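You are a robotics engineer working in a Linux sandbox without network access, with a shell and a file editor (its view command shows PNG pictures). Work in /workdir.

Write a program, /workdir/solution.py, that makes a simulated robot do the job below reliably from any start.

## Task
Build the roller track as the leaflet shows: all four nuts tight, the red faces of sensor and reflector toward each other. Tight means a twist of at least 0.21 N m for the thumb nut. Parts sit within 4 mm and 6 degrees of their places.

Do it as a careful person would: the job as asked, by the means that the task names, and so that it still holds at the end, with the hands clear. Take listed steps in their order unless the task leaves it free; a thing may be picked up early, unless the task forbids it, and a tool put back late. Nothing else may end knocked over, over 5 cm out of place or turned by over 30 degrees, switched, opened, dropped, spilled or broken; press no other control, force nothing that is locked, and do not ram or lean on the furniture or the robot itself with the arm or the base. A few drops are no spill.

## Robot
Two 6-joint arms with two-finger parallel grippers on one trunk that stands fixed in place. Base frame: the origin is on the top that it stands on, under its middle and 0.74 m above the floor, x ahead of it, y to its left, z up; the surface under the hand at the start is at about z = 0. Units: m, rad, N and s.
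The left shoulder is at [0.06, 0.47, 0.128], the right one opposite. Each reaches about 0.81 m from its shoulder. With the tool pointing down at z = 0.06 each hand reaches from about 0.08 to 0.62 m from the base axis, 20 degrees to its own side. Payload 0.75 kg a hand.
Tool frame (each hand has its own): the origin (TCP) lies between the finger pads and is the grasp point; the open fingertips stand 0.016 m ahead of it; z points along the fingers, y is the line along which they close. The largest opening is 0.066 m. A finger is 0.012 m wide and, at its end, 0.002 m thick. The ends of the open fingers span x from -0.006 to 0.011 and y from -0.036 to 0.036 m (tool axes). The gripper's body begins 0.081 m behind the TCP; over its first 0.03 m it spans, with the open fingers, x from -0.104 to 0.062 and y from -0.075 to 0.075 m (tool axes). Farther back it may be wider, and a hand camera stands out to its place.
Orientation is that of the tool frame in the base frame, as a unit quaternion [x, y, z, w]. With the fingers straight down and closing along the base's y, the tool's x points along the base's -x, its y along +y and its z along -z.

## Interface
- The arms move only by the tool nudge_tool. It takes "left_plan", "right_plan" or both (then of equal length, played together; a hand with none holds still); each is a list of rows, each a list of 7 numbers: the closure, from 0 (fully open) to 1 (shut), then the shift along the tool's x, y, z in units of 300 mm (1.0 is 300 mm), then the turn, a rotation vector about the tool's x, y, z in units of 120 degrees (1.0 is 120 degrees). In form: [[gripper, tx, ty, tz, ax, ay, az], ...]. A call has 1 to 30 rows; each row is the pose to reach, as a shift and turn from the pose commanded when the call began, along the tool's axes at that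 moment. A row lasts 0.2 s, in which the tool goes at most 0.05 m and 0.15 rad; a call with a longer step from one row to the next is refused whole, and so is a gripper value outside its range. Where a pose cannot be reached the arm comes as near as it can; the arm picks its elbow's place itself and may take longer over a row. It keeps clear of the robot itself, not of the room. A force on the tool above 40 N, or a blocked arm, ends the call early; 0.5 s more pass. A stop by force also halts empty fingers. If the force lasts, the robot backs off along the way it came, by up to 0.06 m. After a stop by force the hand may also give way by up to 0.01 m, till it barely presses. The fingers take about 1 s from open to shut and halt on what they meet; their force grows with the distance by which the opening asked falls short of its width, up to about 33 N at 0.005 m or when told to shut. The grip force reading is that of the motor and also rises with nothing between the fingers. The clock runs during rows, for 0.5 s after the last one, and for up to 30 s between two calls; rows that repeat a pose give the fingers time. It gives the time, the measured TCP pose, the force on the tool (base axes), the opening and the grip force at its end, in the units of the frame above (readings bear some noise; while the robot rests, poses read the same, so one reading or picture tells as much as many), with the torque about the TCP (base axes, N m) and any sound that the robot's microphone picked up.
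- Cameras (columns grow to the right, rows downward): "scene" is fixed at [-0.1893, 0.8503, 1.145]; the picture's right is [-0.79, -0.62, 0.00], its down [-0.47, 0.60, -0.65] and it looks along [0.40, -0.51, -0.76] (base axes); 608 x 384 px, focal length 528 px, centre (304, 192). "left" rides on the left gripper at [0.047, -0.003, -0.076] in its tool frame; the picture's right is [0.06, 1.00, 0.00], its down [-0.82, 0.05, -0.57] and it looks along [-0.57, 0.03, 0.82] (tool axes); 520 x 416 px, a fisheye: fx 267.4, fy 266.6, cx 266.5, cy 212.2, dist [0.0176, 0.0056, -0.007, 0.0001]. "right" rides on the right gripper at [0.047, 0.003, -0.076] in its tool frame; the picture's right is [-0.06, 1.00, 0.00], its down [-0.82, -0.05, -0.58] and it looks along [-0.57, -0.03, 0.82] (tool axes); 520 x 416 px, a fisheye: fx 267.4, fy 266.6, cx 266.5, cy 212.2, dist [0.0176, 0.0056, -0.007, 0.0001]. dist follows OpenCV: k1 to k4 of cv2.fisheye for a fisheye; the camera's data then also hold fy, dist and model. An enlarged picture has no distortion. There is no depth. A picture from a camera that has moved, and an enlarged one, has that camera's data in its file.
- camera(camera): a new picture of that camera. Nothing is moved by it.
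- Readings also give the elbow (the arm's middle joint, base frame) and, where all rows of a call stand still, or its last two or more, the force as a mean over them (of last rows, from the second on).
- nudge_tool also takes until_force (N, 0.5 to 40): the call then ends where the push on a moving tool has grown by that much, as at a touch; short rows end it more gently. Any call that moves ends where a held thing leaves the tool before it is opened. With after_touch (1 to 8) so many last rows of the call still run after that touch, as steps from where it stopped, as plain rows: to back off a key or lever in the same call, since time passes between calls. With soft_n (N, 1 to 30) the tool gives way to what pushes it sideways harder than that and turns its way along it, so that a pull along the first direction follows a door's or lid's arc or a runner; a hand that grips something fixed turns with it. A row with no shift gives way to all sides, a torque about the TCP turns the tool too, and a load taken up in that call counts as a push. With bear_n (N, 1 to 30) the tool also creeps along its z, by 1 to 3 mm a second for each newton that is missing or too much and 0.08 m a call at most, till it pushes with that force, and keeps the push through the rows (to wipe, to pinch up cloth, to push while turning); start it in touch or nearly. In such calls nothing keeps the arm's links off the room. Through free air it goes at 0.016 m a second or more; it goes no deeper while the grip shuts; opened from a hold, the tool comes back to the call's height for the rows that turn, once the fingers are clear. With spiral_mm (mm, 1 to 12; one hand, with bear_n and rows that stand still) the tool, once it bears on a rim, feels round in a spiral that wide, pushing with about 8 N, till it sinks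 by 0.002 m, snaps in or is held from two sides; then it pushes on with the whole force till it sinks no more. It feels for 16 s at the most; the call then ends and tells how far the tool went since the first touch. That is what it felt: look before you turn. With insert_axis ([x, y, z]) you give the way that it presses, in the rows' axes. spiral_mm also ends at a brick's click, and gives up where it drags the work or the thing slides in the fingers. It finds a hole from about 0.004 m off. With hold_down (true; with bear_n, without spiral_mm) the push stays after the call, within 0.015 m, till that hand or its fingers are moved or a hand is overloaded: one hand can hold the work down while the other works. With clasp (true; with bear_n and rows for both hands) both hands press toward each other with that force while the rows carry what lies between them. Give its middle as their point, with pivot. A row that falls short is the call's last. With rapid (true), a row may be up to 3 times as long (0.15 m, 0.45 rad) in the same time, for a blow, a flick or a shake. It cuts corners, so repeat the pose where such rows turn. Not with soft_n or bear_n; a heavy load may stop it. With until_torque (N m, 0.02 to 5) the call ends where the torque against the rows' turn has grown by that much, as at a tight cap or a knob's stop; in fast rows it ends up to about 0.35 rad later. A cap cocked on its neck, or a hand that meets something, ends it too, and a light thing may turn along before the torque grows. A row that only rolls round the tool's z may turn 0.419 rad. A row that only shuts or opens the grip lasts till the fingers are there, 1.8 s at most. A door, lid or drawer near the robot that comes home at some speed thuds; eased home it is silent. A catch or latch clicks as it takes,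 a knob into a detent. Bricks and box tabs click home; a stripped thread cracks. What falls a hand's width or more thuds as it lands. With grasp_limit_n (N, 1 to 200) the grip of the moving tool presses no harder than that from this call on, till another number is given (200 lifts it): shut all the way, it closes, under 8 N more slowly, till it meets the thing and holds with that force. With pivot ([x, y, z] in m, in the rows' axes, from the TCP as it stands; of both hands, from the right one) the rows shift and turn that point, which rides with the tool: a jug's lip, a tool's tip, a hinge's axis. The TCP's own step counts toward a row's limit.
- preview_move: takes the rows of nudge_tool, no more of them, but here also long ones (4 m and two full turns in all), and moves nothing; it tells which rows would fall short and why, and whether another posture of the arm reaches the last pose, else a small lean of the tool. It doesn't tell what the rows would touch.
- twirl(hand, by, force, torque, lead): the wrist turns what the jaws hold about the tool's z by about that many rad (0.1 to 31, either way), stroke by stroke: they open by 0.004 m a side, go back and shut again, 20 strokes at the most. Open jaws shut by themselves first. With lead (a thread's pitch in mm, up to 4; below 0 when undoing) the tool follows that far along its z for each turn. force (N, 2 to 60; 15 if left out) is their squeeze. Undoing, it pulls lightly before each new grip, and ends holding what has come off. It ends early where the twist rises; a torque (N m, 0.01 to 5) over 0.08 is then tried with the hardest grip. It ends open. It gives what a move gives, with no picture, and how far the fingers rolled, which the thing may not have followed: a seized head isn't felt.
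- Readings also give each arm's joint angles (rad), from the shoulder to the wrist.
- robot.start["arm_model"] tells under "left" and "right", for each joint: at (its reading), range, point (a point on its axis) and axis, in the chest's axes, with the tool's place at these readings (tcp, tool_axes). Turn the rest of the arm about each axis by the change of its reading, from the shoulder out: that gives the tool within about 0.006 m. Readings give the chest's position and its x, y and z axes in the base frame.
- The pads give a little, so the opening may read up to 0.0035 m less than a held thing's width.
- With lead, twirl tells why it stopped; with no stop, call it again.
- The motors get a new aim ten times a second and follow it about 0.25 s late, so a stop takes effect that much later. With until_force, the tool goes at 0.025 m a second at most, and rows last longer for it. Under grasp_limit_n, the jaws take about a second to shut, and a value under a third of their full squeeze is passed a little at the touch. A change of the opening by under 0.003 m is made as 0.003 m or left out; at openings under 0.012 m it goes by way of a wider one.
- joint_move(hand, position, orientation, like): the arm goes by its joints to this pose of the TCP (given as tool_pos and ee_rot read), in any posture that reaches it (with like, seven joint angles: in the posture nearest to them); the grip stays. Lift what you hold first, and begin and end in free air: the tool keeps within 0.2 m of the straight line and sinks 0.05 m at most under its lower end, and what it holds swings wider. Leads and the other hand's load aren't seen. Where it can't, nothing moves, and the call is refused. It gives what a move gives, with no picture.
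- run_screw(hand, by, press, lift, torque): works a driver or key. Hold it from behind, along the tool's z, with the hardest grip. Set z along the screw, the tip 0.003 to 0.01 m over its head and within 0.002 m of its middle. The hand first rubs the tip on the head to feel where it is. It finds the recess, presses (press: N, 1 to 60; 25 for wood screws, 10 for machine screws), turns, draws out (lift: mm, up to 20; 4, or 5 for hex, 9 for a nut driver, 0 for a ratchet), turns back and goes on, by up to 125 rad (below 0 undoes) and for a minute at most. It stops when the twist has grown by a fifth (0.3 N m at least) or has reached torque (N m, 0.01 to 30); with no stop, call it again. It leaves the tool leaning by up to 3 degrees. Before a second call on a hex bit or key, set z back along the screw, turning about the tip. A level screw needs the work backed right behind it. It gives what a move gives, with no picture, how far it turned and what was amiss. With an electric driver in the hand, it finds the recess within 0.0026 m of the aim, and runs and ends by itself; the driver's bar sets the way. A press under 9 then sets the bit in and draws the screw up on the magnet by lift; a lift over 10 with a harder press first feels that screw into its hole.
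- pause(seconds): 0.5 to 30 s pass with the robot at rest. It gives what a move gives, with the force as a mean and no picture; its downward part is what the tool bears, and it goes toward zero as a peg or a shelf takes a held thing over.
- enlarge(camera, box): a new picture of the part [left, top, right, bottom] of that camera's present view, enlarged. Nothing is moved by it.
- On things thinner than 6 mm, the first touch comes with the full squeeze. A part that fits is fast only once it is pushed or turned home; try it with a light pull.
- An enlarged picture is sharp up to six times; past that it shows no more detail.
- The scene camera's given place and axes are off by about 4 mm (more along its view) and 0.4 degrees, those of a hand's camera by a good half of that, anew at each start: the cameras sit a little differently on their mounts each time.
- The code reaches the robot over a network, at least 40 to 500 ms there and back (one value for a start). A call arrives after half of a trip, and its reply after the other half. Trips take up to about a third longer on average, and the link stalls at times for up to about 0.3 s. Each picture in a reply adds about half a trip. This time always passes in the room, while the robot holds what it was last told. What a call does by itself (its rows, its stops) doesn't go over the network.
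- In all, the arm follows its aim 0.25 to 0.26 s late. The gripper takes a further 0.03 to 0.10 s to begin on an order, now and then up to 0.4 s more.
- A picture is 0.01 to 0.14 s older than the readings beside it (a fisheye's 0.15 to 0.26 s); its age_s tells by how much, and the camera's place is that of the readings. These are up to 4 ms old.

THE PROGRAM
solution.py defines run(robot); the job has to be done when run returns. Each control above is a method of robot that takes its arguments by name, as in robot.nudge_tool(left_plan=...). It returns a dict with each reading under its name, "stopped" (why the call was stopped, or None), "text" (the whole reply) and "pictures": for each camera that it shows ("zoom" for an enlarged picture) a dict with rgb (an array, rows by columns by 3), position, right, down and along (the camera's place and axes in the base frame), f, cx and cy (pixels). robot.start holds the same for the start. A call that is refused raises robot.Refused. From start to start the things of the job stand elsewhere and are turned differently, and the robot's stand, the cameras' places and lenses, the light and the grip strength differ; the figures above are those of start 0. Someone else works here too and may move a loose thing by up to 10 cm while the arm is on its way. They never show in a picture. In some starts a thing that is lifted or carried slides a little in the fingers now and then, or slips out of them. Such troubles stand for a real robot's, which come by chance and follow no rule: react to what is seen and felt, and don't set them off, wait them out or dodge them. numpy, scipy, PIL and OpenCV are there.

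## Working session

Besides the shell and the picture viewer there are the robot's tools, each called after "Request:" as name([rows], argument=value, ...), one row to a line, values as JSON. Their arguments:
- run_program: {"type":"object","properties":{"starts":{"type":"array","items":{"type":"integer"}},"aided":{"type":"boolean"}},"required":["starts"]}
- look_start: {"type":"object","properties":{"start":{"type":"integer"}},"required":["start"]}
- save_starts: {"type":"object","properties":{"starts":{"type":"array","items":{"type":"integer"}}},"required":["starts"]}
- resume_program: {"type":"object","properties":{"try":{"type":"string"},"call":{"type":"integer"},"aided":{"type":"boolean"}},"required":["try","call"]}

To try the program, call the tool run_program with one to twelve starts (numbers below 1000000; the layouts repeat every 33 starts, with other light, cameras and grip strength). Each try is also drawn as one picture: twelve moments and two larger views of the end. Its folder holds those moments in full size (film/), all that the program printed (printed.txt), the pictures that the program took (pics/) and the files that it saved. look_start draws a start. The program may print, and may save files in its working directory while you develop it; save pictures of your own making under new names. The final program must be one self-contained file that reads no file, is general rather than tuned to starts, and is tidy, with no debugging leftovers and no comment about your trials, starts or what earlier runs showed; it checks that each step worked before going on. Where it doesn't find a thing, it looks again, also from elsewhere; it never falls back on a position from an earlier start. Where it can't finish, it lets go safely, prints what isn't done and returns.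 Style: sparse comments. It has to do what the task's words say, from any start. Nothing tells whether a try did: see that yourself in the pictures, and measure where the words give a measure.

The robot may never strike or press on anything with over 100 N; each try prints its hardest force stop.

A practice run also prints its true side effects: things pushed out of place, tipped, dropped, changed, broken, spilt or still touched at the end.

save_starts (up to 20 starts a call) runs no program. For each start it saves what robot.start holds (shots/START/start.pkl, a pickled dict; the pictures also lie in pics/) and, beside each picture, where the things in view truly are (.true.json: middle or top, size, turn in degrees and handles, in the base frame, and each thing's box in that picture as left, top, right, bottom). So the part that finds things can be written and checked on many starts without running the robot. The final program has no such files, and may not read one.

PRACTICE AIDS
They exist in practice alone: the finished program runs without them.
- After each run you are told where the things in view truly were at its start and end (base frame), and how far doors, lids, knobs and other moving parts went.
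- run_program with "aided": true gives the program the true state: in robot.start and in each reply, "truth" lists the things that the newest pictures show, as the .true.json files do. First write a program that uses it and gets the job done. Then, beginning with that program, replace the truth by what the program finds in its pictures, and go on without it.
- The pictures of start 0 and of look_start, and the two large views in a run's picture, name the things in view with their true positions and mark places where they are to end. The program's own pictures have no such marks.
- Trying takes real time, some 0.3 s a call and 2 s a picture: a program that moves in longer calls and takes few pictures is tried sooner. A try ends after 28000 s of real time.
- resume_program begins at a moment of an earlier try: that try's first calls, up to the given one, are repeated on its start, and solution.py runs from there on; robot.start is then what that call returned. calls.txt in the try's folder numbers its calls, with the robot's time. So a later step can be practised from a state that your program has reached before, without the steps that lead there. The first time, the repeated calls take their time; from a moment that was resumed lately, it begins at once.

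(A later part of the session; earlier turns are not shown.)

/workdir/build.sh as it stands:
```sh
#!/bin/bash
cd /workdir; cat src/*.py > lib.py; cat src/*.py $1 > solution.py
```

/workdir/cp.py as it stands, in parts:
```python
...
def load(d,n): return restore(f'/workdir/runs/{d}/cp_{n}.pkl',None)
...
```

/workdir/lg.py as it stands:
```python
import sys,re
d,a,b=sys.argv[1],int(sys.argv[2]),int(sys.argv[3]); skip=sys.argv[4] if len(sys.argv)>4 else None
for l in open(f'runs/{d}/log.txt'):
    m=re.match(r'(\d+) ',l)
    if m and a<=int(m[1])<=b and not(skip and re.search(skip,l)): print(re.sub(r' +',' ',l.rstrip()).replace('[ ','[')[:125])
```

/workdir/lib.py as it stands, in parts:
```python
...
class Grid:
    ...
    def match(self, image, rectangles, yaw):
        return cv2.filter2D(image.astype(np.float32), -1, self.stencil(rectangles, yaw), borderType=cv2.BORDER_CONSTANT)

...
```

```bash
cd /workdir && cat src/f_plan.py
```

```text
# ----------------------------------------------------------------- planning

CRUISE, ARM_REACH = 0.11, 0.82
NUT_WIDTH, NUT_OPENING, STROKE = 0.031, 0.043, 2.8
NUT_RUN, NUT_TURN = 0.007, 35.2  # how far a nut sinks and turns from the start of the thread to the strip
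CAMERA, SIGHT = np.array([0.047, 0, -0.076]), np.array([-0.57, 0, 0.82])
PIN_TOP = 0.026
PINS = [(x, y) for x in (0.168, 0.188) for y in (0.088, -0.088)] + [(0.207, 0.035), (0.207, -0.035)]
# Heights of the fingertips over a part's underside, the best first, and places along the part.
HOLDS = {"rail": ((0.012, 0.021, 0.03), (0, 0.024, 0.048)), "strip": ((0.005, 0.009), (0, 0.024, 0.048, 0.072)),
         "roller": ((0.006, 0.0105), (0, 0.03, 0.045)), "brake roller": ((0.006, 0.0105), (0, 0.03, 0.045)),
         "nut": ((0.005, 0.0085), (0,)), "end stop": ((0.03, 0.042, 0.052), (0, 0.02, 0.032)),
         "sensor": ((0.04, 0.052, 0.062), (0,)), "reflector": ((0.04, 0.052, 0.062), (0,))}


def hover(x, y, z, yaw=0.0, tilt=0.0):
    return planar(x, y, z, yaw) @ rot_y(PI - tilt)


def finger_section(h):
    """The corners of the section of a shut finger, h behind its tip, in the tool frame."""
    x0, x1 = (np.interp(h, (0, 0.02, 0.04, 0.06), x) for x in ((-0.001, -0.011, -0.022, -0.03), (0.009, 0.0125, 0.017, 0.028)))
    return np.array([(x0, 0.082 * h, TIP[2] - h), (x1, min(0.0012 + 0.45 * h, 0.027), TIP[2] - h)])


HAND_BOXES = np.array([((-0.036, -0.076, -0.105), (0.03, 0.076, -0.077)), ((0.04, -0.011, -0.105), (0.063, 0.011, -0.072)),
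                       ((-0.104, -0.03, -0.145), (-0.04, 0.03, -0.095))])
BODY = np.concatenate([lattice(*box, 0.026) for box in HAND_BOXES])
FINGER = np.unique(np.concatenate([lattice(*finger_section(h), (0.006 + 0.1 * h) * np.array([1, 9, 1]))
                                   for h in (0, 0.006, 0.012, 0.02, 0.028, 0.037, 0.047, 0.058, 0.072)]), axis=0)


def joints(arm, q):
    """Where shoulder, elbow and wrist are, and the tool's pose."""
    q = q + arm.offsets
    T = forward(arm.side, q)
    elbow = apply(pose(shoulder(arm.side)) @ rot_z(-arm.side * q[0]) @ rot_y(q[1]), [CRANK, 0, UPPER])
    return shoulder(arm.side), elbow, apply(T, [0, 0, -HAND]), T


def beam(a, b, radius):
    x = unit(b - a)
    y = unit(np.cross(x, [0.01, 0.02, 1]))
    return pose(a, np.c_[x, y, np.cross(x, y)]), -np.full(3, radius), np.array([norm(b - a) + radius, radius, radius])


def arm_boxes(arm, q, opening):
    root, elbow, wrist, T = joints(arm, q)
    boxes = [beam(root, elbow, 0.05), beam(elbow, wrist, 0.045), (T, np.array([-0.045, -0.045, -HAND]), np.array([0.045, 0.045, -0.1]))]
    boxes += [(T, low, high) for low, high in HAND_BOXES]
    for a, b in itertools.pairwise((0, 0.015, 0.03, 0.045, 0.095)):
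        corners = np.r_[finger_section(a), finger_section(b)] + [0, opening / 2, 0]
        boxes += [(T, side.min(0), side.max(0)) for side in (corners, corners * [1, -1, 1])]
    return boxes


class Space:
    """The room that one arm has among the things of the cell."""

    def __init__(self, cell, arm, other=None, without=None):
        self.cell, self.arm = cell, arm
        big = np.full(3, 2.0)
        ground = np.clip(without.T[2, 3], -0.006, 0) if without else 0  # far from the plate, the part tells the bench's level best
        bounds = shift(z=ground - 2), shift(y=cell.side - 2.03), shift(cell.wall + 2)
        self.boxes = cell.furniture() + [(T, -big, big) for T in bounds]
        self.boxes += [post(cell.plate, x, y, 0.004, STUD_TOP) for x, y in STUDS]
        self.boxes += [post(cell.plate, x, y, 0.003, PIN_TOP) for x, y in PINS]
        self.boxes += [post(np.eye(4), 0, 0, 0.025, 1.5), post(np.eye(4), 0, 0, 0.05, 0.04)]
        self.boxes += cell.boxes(without) + (arm_boxes(other, other.q, other.opening) if other else [])
        self.bases = [post(np.eye(4), *shoulder(side)[:2], 0.06, 0.18) for side in (1, -1)]

    def gap(self, points, radii, boxes):
        """The least distance of balls from the boxes and from the clutter."""
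        middle = points.mean(0)
        near = distances(middle[None], boxes)[:, 0] < norm(points - middle).max() + 0.08
        gaps = distances(points, [box for box, keep in zip(boxes, near) if keep] or boxes[:1]).min(0)
        room = self.cell.grid.value(self.cell.room, points)
        return (np.minimum(gaps, np.maximum(room, points[:, 2] - np.interp(room, (-0.025, -0.012), (0.095, 0.062)))) - radii).min()

    def clearance(self, q, opening, load=None):
        """How far the arm, with the points of its load, keeps from everything."""
        root, elbow, wrist, T = joints(self.arm, q)
        finger = FINGER + [0, opening / 2, 0]
        groups = [(finger, 0.0), (finger * [1, -1, 1], 0.0), (BODY, 0.004)] + ([] if load is None else [(load, 0.0)])
        points = apply(T, np.concatenate([group for group, _ in groups]))
        radii = np.concatenate([np.full(len(group), radius) for group, radius in groups])
        links = np.r_[np.linspace(root, elbow, 7)[3:], np.linspace(elbow, wrist, 9)[1:], np.linspace(wrist, apply(T, [0, 0, -0.13]), 3)[1:]]
        return min(self.gap(points, radii, self.boxes + self.bases), self.gap(links, 0.05, self.boxes))

    def free(self, q0, q1, opening, load, margin):
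        a, b = forward(self.arm.side, q0), forward(self.arm.side, q1)
        n = int(max(norm(a[:3, 3] - b[:3, 3]) / 0.025, np.abs(q1 - q0).max() / 0.1)) + 2
        shares = sorted(np.arange(1, n) / n, key=lambda t: abs(t - 0.5))
        return all(self.clearance(q0 + (q1 - q0) * t, opening, load) > margin for t in shares)

    def route(self, q0, q1, opening, load=None):
        """Joint targets that lead from q0 to q1 through free air, or None."""
        margin = min(0.012, self.clearance(q0, opening, load) - 0.002, self.clearance(q1, opening, load) - 0.002)
        if self.free(q0, q1, opening, load, margin):
            return [q1]
        rng = np.random.default_rng(0)
        vias = []
        for i in range(400):
            t, width = np.clip(rng.uniform(-0.2, 1.2), 0, 1), 0.1 + i / 400
            q = q0 + (q1 - q0) * t + rng.normal(size=6) * width * [0.4, 0.4, 0.4, 0.2, 0.4, 1.5] + np.array([0, -0.3, 0, 0, 0, 0]) * width
            if np.all(q > Q_LOW + 0.05) and np.all(q < Q_HIGH - 0.05) and self.clearance(q, opening, load) > 0.02:
                vias.append(q)
        first, second = [], []
        for q in sorted(vias, key=lambda q: norm(q - q0) + norm(q - q1))[:200]:
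            legs = self.free(q0, q, opening, load, margin), self.free(q, q1, opening, load, margin)
            if all(legs):
                return [q, q1]
            first, second = first + [q] * legs[0], second + [q] * legs[1]
        for a, b in itertools.product(first[:12], second[:12]):
            if self.free(a, b, opening, load, margin):
                return [a, b, q1]
        return None

    def stroke(self, T, grip):
        """How far the hand can turn a nut that stands at T clockwise, with room to open its fingers."""
        last = None
        for turn in np.arange(0, STROKE + 0.1, 0.2):
            q = self.arm.solve(T @ rot_z(-turn) @ grip, 0.06)
            if q is None or (last is not None and np.abs(q - last).max() > 0.5) or self.clearance(q, NUT_OPENING) < 0.007:
                return turn - 0.2
            last = q
        return STROKE

    def strokes(self, T):
        """The best way to run down the nut that stands at T: merit, its pose at the start of a stroke, grip, stroke, way there."""
        best = None
        for tilt in np.radians([0, 7, -7, 14, -14, 22, -22, 30, -30, 40]):
            grip = shift(z=0.006) @ rot_y(PI - tilt) @ shift(*-TIP)
            for yaw in np.arange(0, 2 * PI, 0.2):
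                if best is None or best[0] < STROKE - 4 * abs(tilt):
                    start = T @ rot_z(yaw)
                    stroke = self.stroke(start, grip)
                    better = stroke > 0.5 and (best is None or stroke - 4 * abs(tilt) > best[0])
                    way = better and self.access(start @ grip, 0.02, 0.045, NUT_OPENING)
                    if way:
                        best = stroke - 4 * abs(tilt), start, grip, stroke, Reach(start @ grip, 0.026, way[0], NUT_OPENING, 0)
        return best

    def access(self, T, rise, lift, opening, load=None):
        """The way from T straight up by rise and on up by lift in all: its top pose and its cost, or None."""
        arm = self.arm
        ends = [arm.solve(shift(z=z) @ T, 0.04) for z in (0, rise)]
        if any(q is None for q in ends):
            return None
        least = 1.0
        for z in np.linspace(0, rise, int(rise / 0.02) + 2):
            q = arm.solve(shift(z=z) @ T)
            least = min(least, -1 if q is None else self.clearance(q, opening))
            if least < 0.0015:
                return None
        inward = unit((shoulder(arm.side) - T[:3, 3]) * [1, 1, 0])
        for pull in (0, 0.015, 0.03, 0.06, -0.03):
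            top = pose(inward * pull + UP * max(lift, rise)) @ T
            way = [arm.solve(blend(shift(z=rise) @ T, top, t), 0.03) for t in (1, 0.66, 0.33)]
            if all(q is not None and self.clearance(q, opening, load if pull else None) > 0.002 for q in way):
                if self.clearance(way[0], MAX_OPENING, load) > 0.004:
                    stretch = ramp(min(q[2] for q in ends), 1.3, 0.8)
                    limit = ramp(min(np.minimum(q - Q_LOW, Q_HIGH - q)[3:].min() for q in ends), 0.3, 0.0)
                    return top, 1.5 * stretch ** 2 + limit + 2 * ramp(least, 0.004, 0.0015) + 10 * abs(pull)
        return None


class Grip:
    """A way to hold a part: the tool's pose in the part's frame. It may tilt along the pads and lean a little across them."""

    def __init__(self, part, height, rank, along, turn, tilt, lean):
        across = part.kind != "nut" and abs(np.sin(turn)) > 0.5
        self.width = NUT_WIDTH if part.kind == "nut" else part.size[0 if across else 1]
        self.height, self.along = height, along
        self.T = rot_z(turn) @ shift(along, 0, height) @ rot_x(lean) @ rot_y(PI - tilt) @ shift(*-TIP)
        self.load = apply(inv(self.T), part.points)
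        shallow = rank * (0.7 if part.size[2] > 0.035 else 2 if part.kind == "nut" else 4)
        self.cost = (tilt / 0.45) ** 2 + 25 * abs(lean) + shallow + across * (not part.lie)
        if part.round:
            caps = unit(apply(inv(self.T), [(-ROLLER_BODY, 0, 0.028), (ROLLER_BODY, 0, 0.028)]) - CAMERA)
            self.cost += (along / 0.05) ** 2 + 1.5 * ((caps @ SIGHT)[caps[:, 0].argmax()] < np.cos(0.72))
        else:
            self.cost += (along / (0.035 if part.kind == "strip" else 0.024)) ** 2

    def holds(self, opening):
        return -0.0055 < opening - self.width < 0.0035


@functools.cache
def grips(kind, lie=0):
    heights, places = HOLDS[kind]
    count = {"nut": 6, "sensor": 4, "reflector": 4}.get(kind, 2)
    turns = np.arange(count) * 2 * PI / count
    if lie:
        heights, places, turns = (0.005, 0.01), (0.02,) if kind in HOUSINGS else (0.026, 0.036), turns[1::2] if kind in HOUSINGS else turns
    choices = (sorted({*places, *np.negative(places)}), turns, np.radians([0, 8, -8, 16, -16, 25, -25, 35, -35, 45, 54, 62]),
               (0.0,) if "roller" in kind or kind == "nut" else (0.0, 0.07, -0.07))
    part = Part(kind, np.eye(4), lie)
    found = [Grip(part, height, rank, *choice) for rank, height in enumerate(heights) for choice in itertools.product(*choices)]
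    return sorted((grip for grip in found if grip.cost < 8.5), key=lambda grip: grip.cost)


class Reach:
    """How an arm gets at a part in a given pose: tool pose, straight rise, pose to travel from, finger opening, cost."""

    def __init__(self, T, rise, top, opening, cost):
        self.T, self.rise, self.top, self.opening, self.cost = T, rise, top, opening, cost


def reach(space, part, T, grip, rise=None, leans=(0.0,)):
    """The best way to come at the part lying at T with that grip. The hand may lean aside by one of the leans."""
    rise = part.size[2] - grip.height + 0.012 if rise is None else rise
    pivot = ROLLER_RADIUS if part.round else grip.height
    best = None
    for lean in leans:
        axis = grip.T[:3, 1]
        tool = T @ shift(z=pivot) @ exp6(np.r_[0, 0, 0, lean * np.cross(axis, UP)]) @ shift(z=-pivot) @ grip.T
        for margin in (0.006, 0.004):
            extra = (lean / 0.12) ** 2 * (0.3 if part.round else 1) + 300 * (0.006 - margin)
            if best is None or extra < best.cost:
                slant = max(0, abs(lean) - 0.08) * (part.size[2] - grip.height) * (not part.round)
                opening = min(grip.width + 2 * (margin + slant), MAX_OPENING)
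                way = space.access(tool, rise, CRUISE - apply(T, part.points)[:, 2].min(), opening, grip.load)
                if way and (best is None or way[1] + extra < best.cost):
                    best = Reach(tool, rise, way[0], opening, way[1] + extra)
    return best


class Seat:
    """The place of a part on the plate. Below the level mouth it is caught by studs, pins or slots."""

    def __init__(self, kind, T, mouth, name):
        self.kind, self.T, self.mouth, self.name = kind, T, mouth, name
        self.part = None
        self.turned = 0.0
        self.snug = self.done = False

    def poses(self):
        """The poses of the part that fill the seat equally well."""
        count = {"sensor": 1, "reflector": 1, "nut": 12}.get(self.kind, 2)
        return [self.T @ rot_z(2 * PI * i / count) for i in range(count)]


RAIL_TOP = PLATE_TOP + SIZES["rail"][2]
STRIP_TOP = RAIL_TOP + SIZES["strip"][2]
AXLE = 0.042


def seats():
    """The leaflet's steps in their order, in the plate's frame."""
    sides = (("far", 0.088), ("near", -0.088))
    found = [Seat("rail", shift(0, y, PLATE_TOP), STUD_TOP, name + " rail") for name, y in sides]
    found += [Seat("brake roller" if i == 3 else "roller", planar(x, 0, AXLE - ROLLER_RADIUS, PI / 2), RAIL_TOP, "roller %d" % (i + 1))
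              for i, x in enumerate(SLOTS)]
    found += [Seat("strip", shift(0, y, RAIL_TOP), STUD_TOP, name + " strip") for name, y in sides]
    found += [Seat("nut", shift(x, y, STRIP_TOP), STUD_TOP, "nut %d" % (i + 1)) for i, (x, y) in enumerate(STUDS)]
    return found + [Seat("end stop", planar(0.207, 0, PLATE_TOP, PI / 2), PIN_TOP, "end stop"),
                    Seat("sensor", planar(0.178, 0.088, PLATE_TOP, PI), PIN_TOP, "sensor"),
                    Seat("reflector", shift(0.178, -0.088, PLATE_TOP), PIN_TOP, "reflector")]


class Move:
    """One carry: the arm takes the part with the grip and sets it down at T, which is its seat or a spot on the bench."""

    def __init__(self, arm, part, grip, take, T, put, cost, seat=None):
        self.arm, self.part, self.grip, self.take, self.T, self.put, self.cost, self.seat = arm, part, grip, take, T, put, cost, seat
        self.origin = part.T


LEANS = (0.0, 0.1, -0.1, 0.2, -0.2)


class Planner:
    def __init__(self, cell, arms, seats):
        self.cell, self.arms, self.seats = cell, arms, seats

    def takes(self, part, arms, cell=None):
        """Yields (arm, grip, reach) for the ways in which the arms can take the part, the best grips first."""
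        spaces = {arm: Space(cell or self.cell, arm, without=part) for arm in arms if norm(part.middle - shoulder(arm.side)) < ARM_REACH}
        for grip, arm in itertools.product(grips(part.kind, part.lie), spaces):
            way = reach(spaces[arm], part, part.T, grip, leans=LEANS + (0.35, -0.35) * part.round)
            if way:
                way.cost += part.tried.count((arm, grip))
                yield arm, grip, way

    def seating(self, arm, part, grip, seat):
        """The best pose in the seat for that grip, and the way to it."""
        if part.kind == "strip" and np.abs(SLOTS - grip.along).min() < ROLLER_RADIUS:  # a finger would drag a roller along
            return None
        space = Space(self.cell, arm, without=part)
        options = []
        for early in (0,) if part.kind == "nut" else (0, 0.005, 0.012, 0.02, 0.03):
            for T in seat.poses() if not options and (early == 0 or early < 0.55 * (seat.mouth - seat.T[2, 3])) else []:
                T = shift(z=early) @ self.cell.plate @ T
                way = reach(space, part, T, grip, seat.mouth + 0.007 - T[2, 3], LEANS if part.round else (0.0,))
                stroke = space.stroke(shift(z=NUT_RUN) @ T, grip.T) if way and part.kind == "nut" else STROKE
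                if way and stroke > 0.7:
                    way.cost += (1 + 50 * early) * (early > 0) + 2 * ramp(stroke, 2.4, 0.6)
                    options.append((way.T @ inv(grip.T), way))
        return min(options, key=lambda option: option[1].cost, default=None)

    def direct(self, part, seat):
        best = None
        for arm, grip, take in self.takes(part, self.arms):
            if best and grip.cost > best.cost:
                break
            option = self.seating(arm, part, grip, seat)
            if option and (best is None or grip.cost + take.cost + option[1].cost < best.cost):
                best = Move(arm, part, grip, take, *option, grip.cost + take.cost + option[1].cost, seat)
        return best

    def spots(self, part, near, without):
        """Free places on the bench for a part, nearest to the point near first."""
        cell = self.cell
        boxes = Space(cell, self.arms[0], without=without).boxes
        boxes = [box for box in boxes if apply(box[0], box[2])[2] > 0.001]
        taken = cell.footprint(boxes, 0.0) | (cell.room < 0)
        room = cv2.distanceTransform(np.uint8(~taken), cv2.DIST_L2, 5) * cell.grid.cell
        outline = lattice(part.low * [1, 1, 0], part.high * [1, 1, 0], 0.02)[:, :2]
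        places = cell.grid.xy[3::7, 3::7].reshape(-1, 2)
        found = []
        for yaw in np.arange(0, PI if part.kind != "nut" else 0.1, PI / 6):
            gap = cell.grid.value(room, places[:, None] + outline @ rot_z(yaw)[:2, :2].T).min(1)
            cost = norm(places - near) * 10 + 2 * ramp(gap, 0.045, 0.015)
            found += [(c, planar(*p, 0, yaw)) for c, p in zip(cost[gap > 0.015], places[gap > 0.015])]
        return [T for _, T in sorted(found, key=lambda f: f[0])]

    def aside(self, part, seat):
        """A carry to a spot on the bench from which the part can be brought into its seat."""
        goal = self.cell.plate @ seat.T
        takes = {arm: list(itertools.islice(self.takes(part, [arm]), 8)) for arm in self.arms}
        ends = {}
        for arm in self.arms:
            within = norm(goal[:3, 3] - shoulder(arm.side)) < ARM_REACH
            options = ((grip, self.seating(arm, part, grip, seat)) for grip in grips(part.kind) if within)
            ends[arm] = [(grip, option[1].cost) for grip, option in itertools.islice((o for o in options if o[1]), 12)]
        best = None
        for first, second in itertools.product(self.arms, repeat=2):
            if not takes[first] or not ends[second]:
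                continue
            floor = min(grip.cost + way.cost for _, grip, way in takes[first]) + min(grip.cost + cost for grip, cost in ends[second])
            near = np.array([0.17, 0.0]) if first is not second else (shoulder(first.side)[:2] + part.T[:2, 3] + goal[:2, 3]) / 3
            spaces = Space(self.cell, first, without=part), Space(self.cell.before(seat, self.seats), second, without=part)
            for spot in self.spots(part, near, part)[:60]:
                if best and best.cost < floor + 0.6:
                    break
                for T in (spot, spot @ rot_z(PI)) if part.kind in HOUSINGS else (spot,):
                    onward = next((grip.cost + cost + way.cost for grip, cost in sorted(ends[second], key=lambda e: e[0].cost + e[1])[:6]
                                   for way in [reach(spaces[1], part, T, grip)] if way), None)
                    for _, grip, take in takes[first] if onward is not None else []:
                        cost = grip.cost + take.cost + onward
                        put = reach(spaces[0], part, T, grip) if best is None or cost < best.cost else None
                        if put and (best is None or cost + put.cost < best.cost):
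                            best = Move(first, part, grip, take, T, put, cost + put.cost)
        return best

    def clearing(self):
        """A carry that clears away a part which lies on the plate, or which the growing track would shut in."""
        frame = [(self.cell.plate, PLATE_LOW + [0.004, 0.004, 0], PLATE_HIGH + [-0.004, -0.004, 0.1])]
        for part in self.cell.parts:
            gap = distances(apply(part.T, part.points), frame).min()
            if not part.fitted and not part.lie and gap < 0.12:
                seats = [seat for seat in self.seats if seat.kind == part.kind and not seat.part]
                later = gap > 0 and next(self.takes(part, self.arms, self.cell.before(seats[-1], self.seats)), None)
                move = not (later and later[1].cost + later[2].cost < 6) and self.aside(part, seats[0])
                if move and (not later or gap < 0 or norm((move.T - part.T)[:2, 3]) > 0.05):
                    return move
        return None

    def handover(self, part):
        """Two carries that stand a toppled part up: one hand holds it out aslant, the other takes it and sets it down."""
        upright = Part(part.kind, np.eye(4))
        takes = sorted(itertools.islice(self.takes(part, self.arms), 24), key=lambda take: take[1].cost + take[2].cost)
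        spots = self.spots(upright, np.array([0.17, 0.0]), part)[:80]
        for (giver, grip, take), x, yaw in itertools.product(takes, (0.27, 0.2), (0, 0.4, -0.4)):
            taker = self.arms[giver is self.arms[0]]
            T = planar(x, 0, 0.21, yaw + PI * (giver.side > 0)) @ rot_x(PI / 4)
            if any(q is None or Space(self.cell, giver, without=part).clearance(q, grip.width, grip.load) < 0.02
                   for q in (giver.solve(T @ grip.T @ shift(z=-back), 0.15) for back in (0.06, 0))):
                continue
            space = Space(self.cell, taker, without=part)
            space.boxes += arm_boxes(giver, giver.solve(T @ grip.T), grip.width + 0.005)
            for hold in grips(part.kind):
                tool = T @ part.upright @ hold.T
                if all(q is not None and space.clearance(q, hold.width + 0.016) > 0.009
                       for q in (taker.solve(tool @ shift(z=-back), 0.15) for back in (0, 0.02, 0.045, 0.08))):
                    ground = Space(self.cell, taker, without=part)
                    for spot in (spot @ rot_z(a) for spot in spots for a in (0, PI)):
                        put = reach(ground, upright, spot, hold)
                        if put and put.cost < 1:
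                            upright.T = spot
                            return Move(giver, part, grip, take, T, None, 0), Move(taker, upright, hold, put, spot, put, 0)
        return None

    def next_move(self, parts, seat, detour=2.5):
        """The best carry that brings one of the parts into the seat or toward it."""
        moves = [move for part in parts for move in [self.direct(part, seat)] if move]
        if min((move.cost for move in moves), default=99) > detour:
            for part in parts:
                move = self.aside(part, seat)
                if move:
                    move.cost += detour
                    moves.append(move)
        return min(moves, key=lambda move: move.cost, default=None)
```

```bash
cd /workdir && ls runs | tail -15; tail -40 runs/048_start85/log.txt | cut -c1-220; cat mk.sh; cat ed.py; cat final.py
```

```text
047_start80
047_start81
047_start82
048_start83
048_start84
048_start85
048_start86
048_start87
048_start88
048_start89
048_start90
048_start91
048_start92
048_start93
048_start94
55 found roller 0 [ 0.346 -0.181  0.025] 0.65 [ 0. -0.]
55 found roller 0 [ 0.296 -0.501  0.023] 0.6 [-0. -0.]
55 parts 16
55 == right roller -> [ 0.156 -0.001] 0.7 tilt 0
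57 refine roller 60 0.58 0.74 [ 0.6 -0.3 -0.3 -0.   5.6 -1.6]
60 refine roller 89 0.56 0.68 [0.1 0.6 0.4 0.1 0.2 0.5]
60   joint [-0.1 -0.  -0.1  0.   1.4  0.5] 11.3
63 grip [-1.5  1.1  1.1 -5.   1.2  1.8] [-1.4  1.   1.3 -4.4  1.3  1.8] 0.027
66 in hand roller 75 0.83  [ 0.1 -0.7  0.7  0.   0.1 -0.3]
68 in hand roller 74 0.82  [ 0.3 -0.4  0.2  0.  -1.3 -0.5]
70 in hand roller 73 0.65  [ 0.4 -0.1  0.1  0.  -0.8 -7.3]
75 == left rail -> far rail 3.0 tilt 35
78 refine rail 124 0.79 0.79 [-1.2  0.9  1.3  0.   1.3  1.3]
81 refine rail 162 0.63 0.63 [ 0.8  0.1 -0.2  0.2 -0.8 -3.1]
81   joint [-0.   0.  -0.   0.2  0.1  0.9] -0.4
84 grip [-0.8 -0.7 -0.7  0.4 -4.   7.9] [-0.6 -0.7 -0.7  0.9 -3.3  6.4] 0.0178
87 in hand rail 141 0.7  [-0.  -0.   0.4  3.   5.   2.8]
89 ! nudge_tool stopped in row 3 (left hand): the force on the tool passed its limit at 40 N (the readings are from after the stop); the commanded pose is now the measured one
90 in hand rail 143 0.82 SLID [-2.6  0.  -6.   5.8  3.3 -1.7]
90   plate 102 0.96 [-0.2 -0.2 -0. ]
90   worked [-1.3 -1.3  8.6 -1.2  1.2  3.6] [-6.2  6.4 -3.8]
92 in hand rail 139 0.86  [ 1.3  0.1  0.6 -4.1  6.3  2.6]
92   plate 101 0.96 [-0.  -0.3  0.1]
92   worked [ 1.1  0.5 -6.   1.1  0.9 -5.3] [ 19.9 -21.4  -3.4]
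92   above [  1.    0.3 -13.    1.    0.8 -12. ]
92 line 2215, in carry_out
    self.insert(move)
    ~~~~~~~~~~~^^^^^^
  File "solution.py", line 2075, in insert
    if self.enter(move, shift(x / 1000, y / 1000) @ exp6(-np.mean(drifts, axis=0)), drifts, seat.mouth == PIN_TOP and i % 3 > 0):
       ~~~~~~~~~~^^^^^^^^^^^^^^^^^^^^^^^^^^^^^^^^^^^^^^^^^^^^^^^^^^^^^^^^^^^^^^^^^^^^^^^^^^^^^^^^^^^^^^^^^^^^^^^^^^^^^^^^^^^^^^^
  File "solution.py", line 2020, in enter
    if arm.creep(*target(z)):
       ~~~~~~~~~^^^^^^^^^^^^
  File "solution.py", line 266, in creep
    change = self.sense * nnls(J * self.sense, J @ (goal - self.aim))[0]
                               ~~^~~~~~~~~~~~
TypeError: unsupported operand type(s) for *: 'float' and 'NoneType'

97 ! nudge_tool stopped in row 4 (left hand): the force on the tool passed its limit at 40 N (the readings are from after the stop); the commanded pose is now the measured one
#!/bin/bash
# mk.sh STEPS [checkpoint]
cd /workdir; if [ -n "$2" ]; then R="'/workdir/runs/$2'"; else R=None; fi
echo "STEPS=$1; RESUME=$R" > cfg.py; ./build.sh "spy.py ${MAIN:-devmain.py} cfg.py"; python -c "import solution"
def sub(f,a,b):
    f='/workdir/src/'+f; s=open(f).read(); assert s.count(a)==1,(f,s.count(a),a); open(f,'w').write(s.replace(a,b,1))
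"""src -> final solution (notes and checkpoints removed)"""
import ast,glob,re,sys
text=''.join(open(f).read() for f in sorted(glob.glob('/workdir/src/*.py')))
drop=set()
for node in ast.walk(ast.parse(text)):
    if isinstance(node,ast.Expr) and isinstance(node.value,ast.Call) and getattr(node.value.func,'id',None) in('note','checkpoint'):
        drop|=set(range(node.lineno,node.end_lineno+1))
    if isinstance(node,ast.FunctionDef) and node.name=='note': drop|=set(range(node.lineno,node.end_lineno+3))
out=''.join(l for i,l in enumerate(text.splitlines(True),1) if i not in drop)
out=re.sub(r'\n+(\n# -{10,})',r'\n\n\1',out).rstrip()+'\n'
open(sys.argv[1],'w').write(out)
tree=ast.parse(out)
# unused locals / names
for fn in ast.walk(tree):
    if isinstance(fn,ast.FunctionDef):
        st={n.id for n in ast.walk(fn) if isinstance(n,ast.Name) and isinstance(n.ctx,ast.Store)}|{a.arg for a in fn.args.args}
        ld={n.id for n in ast.walk(fn) if isinstance(n,ast.Name) and isinstance(n.ctx,ast.Load)}
        if st-ld-{'_','self'}: print('unused in',fn.name,st-ld-{'_','self'})
words=re.findall(r'\w+',out)
import collections; c=collections.Counter(words)
for node in ast.walk(tree):
    if isinstance(node,(ast.FunctionDef,ast.ClassDef)) and c[node.name]<2 and not node.name.startswith('__'): print('never used',node.name)
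for node in tree.body:
    if isinstance(node,ast.Assign):
        for n in ast.walk(node):
            if isinstance(n,ast.Name) and isinstance(n.ctx,ast.Store) and c[n.id]<2: print('unused constant',n.id)
st={n.attr for n in ast.walk(tree) if isinstance(n,ast.Attribute) and isinstance(n.ctx,ast.Store)}
ld={n.attr for n in ast.walk(tree) if isinstance(n,ast.Attribute) and isinstance(n.ctx,ast.Load)}
print('attributes never read',st-ld)
L=[len(l) for l in out.split('\n')]
print(len(L),'lines;',{w:sum(x>w for x in L) for w in(120,130,140,150,160)})
```

```bash
cd /workdir && grep -h "^.*== " runs/04[2578]_start*/log.txt | grep -E "rail" | awk '{print $0}' | sed 's/.*== //' | sort -k1,1 | awk '{print}' | cut -c1-100 | awk '{c=$(NF-2); print c, $0}' | sort -n | tail -30
```

```text
1.1 left rail -> near rail 1.1 tilt 0
1.3 right rail -> near rail 1.3 tilt 25
1.4 left rail -> far rail 1.4 tilt 25
1.5 right rail -> far rail 1.5 tilt 16
1.5 right rail -> far rail 1.5 tilt 16
1.5 right rail -> far rail 1.5 tilt 25
1.5 right rail -> far rail 1.5 tilt 25
1.6 left rail -> far rail 1.6 tilt 25
1.6 left rail -> far rail 1.6 tilt 25
1.7 left rail -> far rail 1.7 tilt 25
1.7 left rail -> far rail 1.7 tilt 25
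1.7 left rail -> far rail 1.7 tilt 25
2.1 right rail -> near rail 2.1 tilt 16
2.1 right rail -> near rail 2.1 tilt 16
2.2 left rail -> far rail 2.2 tilt 16
2.3 right rail -> far rail 2.3 tilt 25
2.5 left rail -> near rail 2.5 tilt 35
2.9 left rail -> far rail 2.9 tilt 35
3.0 left rail -> far rail 3.0 tilt 35
3.0 left rail -> far rail 3.0 tilt 35
3.2 left rail -> [0.114 0.036] 3.2 tilt 0
3.3 left rail -> [ 0.219 -0.008] 3.3 tilt 0
3.3 left rail -> [0.114 0.037] 3.3 tilt 0
3.3 left rail -> [0.219 0.013] 3.3 tilt 0
3.3 left rail -> far rail 3.3 tilt 35
3.5 left rail -> far rail 3.5 tilt 35
3.5 left rail -> far rail 3.5 tilt 35
4.1 left rail -> near rail 4.1 tilt 35
4.1 left rail -> near rail 4.1 tilt 35
5.7 right rail -> far rail 5.7 tilt 9
```

```bash
cd /workdir && cat t61.py; cat calls.py; cat cp.py; python t61.py 048_start85 86 100 | cut -c1-200
```

```text
import sys,pickle,numpy as np
np.set_printoptions(suppress=True,linewidth=200,precision=3)
d,a,b=sys.argv[1],int(sys.argv[2]),int(sys.argv[3])
for n,name,kw,r in pickle.load(open(f'runs/{d}/calls.pkl','rb')):
    if a<=n<=b and name!='camera':
        h='left' if 'left_plan' in kw else 'right'; p=kw.get(h+'_plan')
        print(n,len(p),np.round(np.array(p[-1][1:4])*300,1),np.round(np.array(p[-1][4:])*2094),np.delete(r[h+'_joint angles'],2),np.round(r[h+'_contact_force']),r['time_s'])
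        if len(sys.argv)>4: print('   ',r['text'][:int(sys.argv[4])].replace('\n',' | '))
import sys,pickle,numpy as np
np.set_printoptions(suppress=True,linewidth=200,precision=4)
d,a,b=sys.argv[1],int(sys.argv[2]),int(sys.argv[3])
for n,name,kw,r in pickle.load(open(f'runs/{d}/calls.pkl','rb')):
    if a<=n<=b and name!='camera':
        h=kw.get('hand') or ('left' if 'left_plan' in kw else 'right'); p=kw.get(h+'_plan')
        print(n,name[:5],h[0],p and len(p),p and np.round(np.array(p[-1][1:4])*300,1),np.array(r[h+'_tool_pos']),np.round(r[h+'_contact_force']),r[h+'_opening'],r[h+'_gripper_force'],(r['stopped'] or '')[:50])
import glob,re,gzip,pickle,os,sys
exec(open('/workdir/lib.py').read()); exec(open('/workdir/spy.py').read())
np.set_printoptions(precision=3)
def note(*w):
    if VERB: print(*w)
VERB=False
def cps(d): return sorted(int(re.search(r'cp_(\d+)',f)[1]) for f in glob.glob(f'/workdir/runs/{d}/cp_*.pkl'))
def load(d,n): return restore(f'/workdir/runs/{d}/cp_{n}.pkl',None)
class Views:
    def __init__(s,d,job=None): s.R={r['n']:r for r in pickle.load(open(f'/workdir/runs/{d}/views.pkl','rb'))}; s.job=job
    def __iter__(s): return iter(s.R)
    def __getitem__(s,n):
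        r=s.R[n]
        class A: pass
        a=A(); a.name=r['arm']; a.side=1 if a.name=='left' else -1; a.offsets,a.mount,a.bench=r['offsets'],r['mount'],r['bench']
        if s.job: a=s.job.arms[a.side<0]
        v=object.__new__(View); v.arm=a
        for k in ('q','opening','rgb','focal','centre','dist','on_tool'): setattr(v,k,r[k])
        v.image=cv2.GaussianBlur(v.rgb.astype(np.float32),(0,0),.7); v.update(); v.r=r
        return v
def log(d): return [(int(m[1]),m[2]) for l in open(f'/workdir/runs/{d}/log.txt') for m in [re.match(r'(\d+) (.*)',l)] if m]
S28=[f'028_start{s}' for s in (0,2,3,5,7,9,12,13,17,22,24,25)]
86 6 [-35.4  -5.1 -63.9] [28. 12. 23.] [ 1.569 -0.574  2.524 -0.588  1.028  1.415] [  2.  -3. -12.] 173.7
88 18 [-334.5 -152.8  193.9] [671. -58. 934.] [ 0.785  0.791  0.756  0.508  1.196 -0.864] [-17.  17.  -8.] 178.5
89 3 [-5.6 -6.  -5.4] [-18. -31.  13.] [ 0.787  0.789  0.831  0.52   1.134 -0.901] [-6.  6. -4.] 179.9
91 5 [ 1.4  1.2 -3.4] [-24. -31.  -2.] [ 0.785  0.771  0.913  0.548  1.063 -0.939] [ 20. -21.  -3.] 183.5
93 4 [-11.7  -0.7 -14.2] [4. 1. 7.] [ 0.784  0.77   0.873  0.536  1.11  -0.909] [ 5. -6. -9.] 185.6
94 4 [-6.6 -1.9 -9.6] [10.  7. -7.] [ 0.784  0.77   0.815  0.524  1.169 -0.876] [-6.  5. -9.] 187.1
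95 4 [  0.3  -7.8 -13.6] [ 14.  16. -10.] [ 0.782  0.745  0.836  0.52   1.199 -0.866] [ 21. -18.  -4.] 188.6
96 4 [4.  1.4 8.1] [ 28.  31. -14.] [ 0.782  0.761  0.773  0.515  1.26  -0.838] [-16.  16.  -8.] 190.1
97 18 [ 263.5 -277.5 -127.9] [-677.   12. -922.] [ 0.833  0.735  0.901  0.445  1.234 -0.7  ] [-8.  8. -7.] 191.6
98 19 [ 328.1  -98.3 -318.8] [-149.  436.  -48.] [ 0.188 -0.358  1.84   0.089  1.684 -1.197] [10. -2. -0.] 196.1
99 17 [-11.2  42.6  -2.7] [   22.    -8. -1412.] [ 0.262 -0.36   1.833 -0.061  1.689 -1.223] [-6. -2. -6.] 200.2
```

```bash
cd /workdir && cat > t200.py <<'E'
import glob,pickle,numpy as np,re,collections
np.set_printoptions(suppress=True,linewidth=200,precision=3)
H=collections.Counter(); S=collections.Counter()
for d in sorted(glob.glob('runs/04[2578]_start*')):
    L=[(int(m[1]),m[2]) for l in open(d+'/log.txt') for m in [re.match(r'(\d+) (.*)',l)] if m]
    heads=[(n,t) for n,t in L if t.startswith('==') or t.startswith('  screw')]
    prev={}
    for n,name,kw,r in pickle.load(open(d+'/calls.pkl','rb')):
        if name!='nudge_tool': continue
        h='left' if 'left_plan' in kw else 'right'
        q=np.delete(r[h+'_joint angles'],2); q0=prev.get(h,q); prev[h]=q
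        t=[t for m,t in heads if m<n][-1:] or ['survey']
        kind=t[0].split()[2] if t[0].startswith('==') else t[0].split()[0]
        b=round(min(q[2],q0[2],1.2)//0.05*0.05,2)
        H[kind,b]+=1
        if r['stopped'] and 'limit' in r['stopped']:
            S[kind,b]+=1; print(d,n,kind,q0[2],q[2],np.round(r[h+'_contact_force']),r['stopped'][:90])
for k in sorted(H):
    if k[1]<1.0: print(k,H[k],S[k])
E
timeout 500 python t200.py
```

```text
runs/047_start75 457 strip 2.342 2.353 [-3. -1. -3.] stopped in row 6 (right hand): the force on the tool passed its limit at 40 N (the reading
runs/048_start85 89 rail 0.756 0.831 [-6.  6. -4.] stopped in row 3 (left hand): the force on the tool passed its limit at 40 N (the readings
runs/048_start85 97 rail 0.773 0.901 [-8.  8. -7.] stopped in row 4 (left hand): the force on the tool passed its limit at 40 N (the readings
runs/048_start87 78 brake 2.564 2.564 [ 2.  1. -2.] stopped in row 1 (right hand): the force on the tool passed its limit at 50 N (the reading
('brake', np.float64(0.75)) 8 0
('brake', np.float64(0.8)) 22 0
('brake', np.float64(0.85)) 46 0
('brake', np.float64(0.9)) 34 0
('brake', np.float64(0.95)) 41 0
('end', np.float64(0.8)) 7 0
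('end', np.float64(0.85)) 16 0
('end', np.float64(0.9)) 10 0
('nut', np.float64(0.7)) 6 0
('nut', np.float64(0.75)) 58 0
('nut', np.float64(0.8)) 160 0
('nut', np.float64(0.85)) 214 0
('nut', np.float64(0.9)) 271 0
('nut', np.float64(0.95)) 238 0
('rail', np.float64(0.75)) 8 2
('rail', np.float64(0.8)) 45 0
('rail', np.float64(0.85)) 69 0
('rail', np.float64(0.9)) 95 0
('rail', np.float64(0.95)) 130 0
('reflector', np.float64(0.75)) 2 0
('reflector', np.float64(0.8)) 44 0
('reflector', np.float64(0.85)) 36 0
('reflector', np.float64(0.9)) 23 0
('reflector', np.float64(0.95)) 24 0
('roller', np.float64(0.75)) 8 0
('roller', np.float64(0.8)) 38 0
('roller', np.float64(0.85)) 80 0
('roller', np.float64(0.9)) 80 0
('roller', np.float64(0.95)) 92 0
('screw', np.float64(0.75)) 61 0
('screw', np.float64(0.8)) 644 0
('screw', np.float64(0.85)) 1866 0
('screw', np.float64(0.9)) 1701 0
('screw', np.float64(0.95)) 833 0
('sensor', np.float64(0.75)) 10 0
('sensor', np.float64(0.8)) 18 0
('sensor', np.float64(0.85)) 33 0
('sensor', np.float64(0.9)) 19 0
('sensor', np.float64(0.95)) 61 0
('strip', np.float64(0.75)) 15 0
('strip', np.float64(0.8)) 69 0
('strip', np.float64(0.85)) 81 0
('strip', np.float64(0.9)) 90 0
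('strip', np.float64(0.95)) 90 0
('survey', np.float64(0.75)) 28 0
('survey', np.float64(0.8)) 122 0
('survey', np.float64(0.85)) 83 0
('survey', np.float64(0.9)) 76 0
('survey', np.float64(0.95)) 66 0
('up', np.float64(0.85)) 3 0
('up', np.float64(0.9)) 3 0
('up', np.float64(0.95)) 2 0
```

```bash
cd /workdir && python lg.py 048_start87 55 86 | cut -c1-200; python calls.py 048_start87 68 84 | cut -c1-200; python t61.py 048_start87 72 82 | cut -c1-200
```

```text
55 candidates strip 0:0.91(0.340,0.313,0.008) 0:0.82(0.239,0.187,0.009)
55 found strip 0 [0.34 0.313 0.008] 0.91 [-0. 0.]
55 found strip 0 [0.239 0.187 0.009] 0.82 [-0. 0.]
55 candidates rail 0:0.76(0.282,0.047,0.020) 0:0.54(0.590,0.262,0.021) 0:0.37(0.116,-0.646,0.020) 0:0.32(0.271,-0.442,0.026) 
55 found rail 0 [0.282 0.047 0.02 ] 0.76 [0. 0.]
55 candidates brake roller 0:0.93(0.405,-0.164,0.026)
55 found brake roller 0 [0.405 -0.164 0.026] 0.93 [-0.01 0. ]
55 candidates end stop 0:0.84(0.237,0.251,0.031)
55 found end stop 0 [0.237 0.251 0.031] 0.84 [0. -0.]
55 candidates sensor 0:0.83(0.496,0.098,0.037)
55 face sensor 0 -1.2
55 found sensor 0 [0.496 0.098 0.037] 0.83 [-0. -0.]
55 candidates reflector 0:0.81(0.454,0.207,0.037)
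55 face reflector 0 2.89
55 found reflector 0 [0.454 0.207 0.037] 0.81 [-0. -0.]
55 candidates nut 0:0.94(0.556,-0.531,0.009) 0:0.94(0.464,-0.482,0.009) 0:0.92(0.530,-0.646,0.009) 0:0.91(0.621,-0.513,0.010)
55 found nut 0 [0.556 -0.531 0.009] 0.94 [-0. 0.]
55 found nut 0 [0.464 -0.482 0.009] 0.94 [-0. -0.]
55 found nut 0 [0.53 -0.646 0.009] 0.92 [-0. 0.]
55 found nut 0 [0.621 -0.513 0.01 ] 0.91 [-0. -0.]
55 candidates roller 0:0.75(0.318,-0.462,0.025) 0:0.67(0.281,-0.546,0.024) 0:0.65(0.302,-0.287,0.025) 0:0.59(0.181,-0.652,0.0
55 found roller 0 [0.318 -0.462 0.025] 0.75 [0.02 -0. ]
55 found roller 0 [0.281 -0.546 0.024] 0.67 [0. 0.]
55 found roller 0 [0.302 -0.287 0.025] 0.65 [0.01 0. ]
55 found roller 0 [0.181 -0.652 0.018] 0.59 [0.07 0. ]
59 candidates rail 0:0.65(0.590,0.262,0.020)
59 found rail 0 [0.59 0.262 0.02 ] 0.65 [0. -0.]
59 parts 16
59 == right brake roller -> [0.177 -0.249] 0.7 tilt 0
62 refine brake roller 94 0.95 0.95 [0.6 0.2 -1. 0. -7.8 6.9]
65 refine brake roller 89 0.92 0.92 [-0.6 0.1 0.7 0. 1.9 -0.2]
65 joint [0.1 -0. -0. 0. 0.4 0.2] 11.6
68 grip [0.5 0.1 0.6 1.5 -6.3 1.6] [0.8 0.4 1.7 -0.6 -4.7 -0.1] 0.0271
71 in hand brake roller 72 0.79 SLID [-0.5 -0.9 3.2 0. 81.3 -1.7]
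73 in hand brake roller 71 0.81 [0.1 0.3 -0.4 -0. 1.9 0.1]
75 in hand brake roller 71 0.73 [-0.1 0.3 -0.4 0. 1.7 1.7]
78 ! nudge_tool stopped in row 1 (right hand): the force on the tool passed its limit at 50 N (the readings are from after th
80 == right roller -> [0.093 -0.165] 0.7 tilt 0
82 refine roller 60 0.67 0.77 [1.2 -0.5 -0.4 -0. 3.3 6.2]
84 refine roller 89 0.45 0.69 [-0.4 0.2 0.7 0. 5.1 -4.2]
84 joint [0. -0. 0. 0. 1.1 0.3] 11.8
68 nudge r 2 [0. 0. 0.] [ 0.4098 -0.1916  0.0308] [-2. -0.  6.] 0.0271 32.7 
69 nudge r 4 [ -2.8  -4.8 -50.4] [ 0.4087 -0.1922  0.0649] [ 1. -0. -9.] 0.0256 32.8 
70 nudge r 5 [  4.2  -4.9 -66.4] [ 0.4101 -0.1906  0.1305] [ 2.  2. -9.] 0.0256 33.4 
72 nudge r 10 [ 52.1 238.8  -0.6] [ 0.1847 -0.2744  0.131 ] [4. 8. 1.] 0.0256 33.3 
74 nudge r 7 [  2.6  11.  106. ] [ 0.1804 -0.2772  0.03  ] [0. 1. 4.] 0.0256 33.0 
76 nudge r 6 [-0.6  1.8 15.7] [ 0.1791 -0.2756  0.0159] [-4. -7. 26.] 0.0254 32.9 
77 nudge r 10 [0. 0. 0.] [ 0.177  -0.2755  0.0159] [-6. -8. 28.] 0.0293 0.0 
78 nudge r 2 [0. 0. 0.] [ 0.1737 -0.2752  0.016 ] [ 2.  1. -2.] 0.0354 0.1 stopped in row 1 (right hand): the force on the to
79 nudge r 4 [ -4.3  -4.  -37.4] [ 0.1736 -0.2761  0.0492] [ 0. -0. -8.] 0.0404 0.1 
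80 nudge r 6 [ -4.4 -11.3 -82.1] [ 0.1841 -0.2781  0.132 ] [ 1.  0. -8.] 0.066 0.1 
81 nudge r 8 [  53.9 -139.5    8.9] [ 0.3249 -0.3174  0.1321] [-7. -4. -2.] 0.066 0.0 
83 nudge r 5 [-12.3   6.2  69.3] [ 0.3197 -0.3106  0.0669] [2. 0. 5.] 0.052 0.0 
72 10 [ 52.1 238.8  -0.6] [-4. -6. 64.] [ 1.049 -0.38   2.286 -0.056  1.215 -0.576] [4. 8. 1.] 170.7
74 7 [  2.6  11.  106. ] [-31. -77. -17.] [ 0.995 -0.22   2.541  0.03   0.744 -0.689] [0. 1. 4.] 174.0
76 6 [-0.6  1.8 15.7] [  3.  -3. -10.] [ 1.005 -0.173  2.56   0.028  0.675 -0.681] [-4. -7. 26.] 177.0
77 10 [0. 0. 0.] [0. 0. 0.] [ 1.012 -0.175  2.564  0.028  0.675 -0.667] [-6. -8. 28.] 180.2
78 2 [0. 0. 0.] [0. 0. 0.] [ 1.025 -0.176  2.564  0.03   0.684 -0.649] [ 2.  1. -2.] 181.4
79 4 [ -4.3  -4.  -37.4] [14. -7.  3.] [ 1.026 -0.278  2.512  0.023  0.843 -0.641] [ 0. -0. -8.] 183.2
80 6 [ -4.4 -11.3 -82.1] [12. 83.  0.] [ 1.037 -0.382  2.283 -0.047  1.236 -0.599] [ 1.  0. -8.] 185.5
81 8 [  53.9 -139.5    8.9] [ -20.   15. -524.] [ 0.546 -0.126  2.04  -0.037  1.216 -1.614] [-7. -4. -2.] 189.2
```

```bash
cd /workdir && grep -n "FAILED" runs/048_start*/log.txt | cut -c1-160; grep -n -B8 -A3 "FAILED a pose" runs/048_start87/log.txt | cut -c1-200 | head -40
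```

```text
runs/048_start84/log.txt:309:542 FAILED the nut is not where it should be
runs/048_start86/log.txt:252:379 FAILED the strip is not where it should be
runs/048_start87/log.txt:285:446 FAILED a pose is out of the right arm's reach
runs/048_start88/log.txt:116:190 FAILED the roller is not where it should be
runs/048_start89/log.txt:129:258 FAILED the roller is not where it should be
runs/048_start89/log.txt:248:450 FAILED the right arm fell short
runs/048_start89/log.txt:315:552 FAILED the strip is not where it should be
runs/048_start91/log.txt:369:809 FAILED the nut is not where it should be
runs/048_start91/log.txt:385:844 FAILED a pose is out of the right arm's reach
runs/048_start94/log.txt:220:355 FAILED the strip is not where it should be
runs/048_start94/log.txt:229:378 FAILED the strip lies on another side than it seemed
277-434 in hand nut 50 0.76  [  0.4  -1.4   2.  -10.4  -6.2  -0.4]
278-437 in hand nut 49 0.96  [ -0.3  -1.    1.5 -17.7 -10.8  -0.5]
279-437   plate 62 0.8 [ 0.7 -0.1  0.5]
280-441   above [-0.8  0.6  1.2 -0.8  0.6  1.1]
281-443 in hand nut 49 0.82  [  0.1  -1.    1.7 -21.5 -13.3  -0.9]
282-443   plate 46 0.99 [0.1 0.3 0.1]
283-443   level 0.005 [-0.4  0.6  1.6 -0.4  0.6  1.5] [-0.6 -2.2  5. ]
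284-445   pull up [0.  0.1 0.2] [-11.4 -17.9 -12.8]
285:446 FAILED a pose is out of the right arm's reach
286-447   screw right tilt 14 span 1.6
287-449 refine nut 58 0.95 0.95 [ -0.4   0.5   2.1  -0.2   0.  488.6]
288-453   stroke 1.59 0.03 0.0304 [-10.9 -15.8   0.1] [-2.6  1.7  0.5]
```

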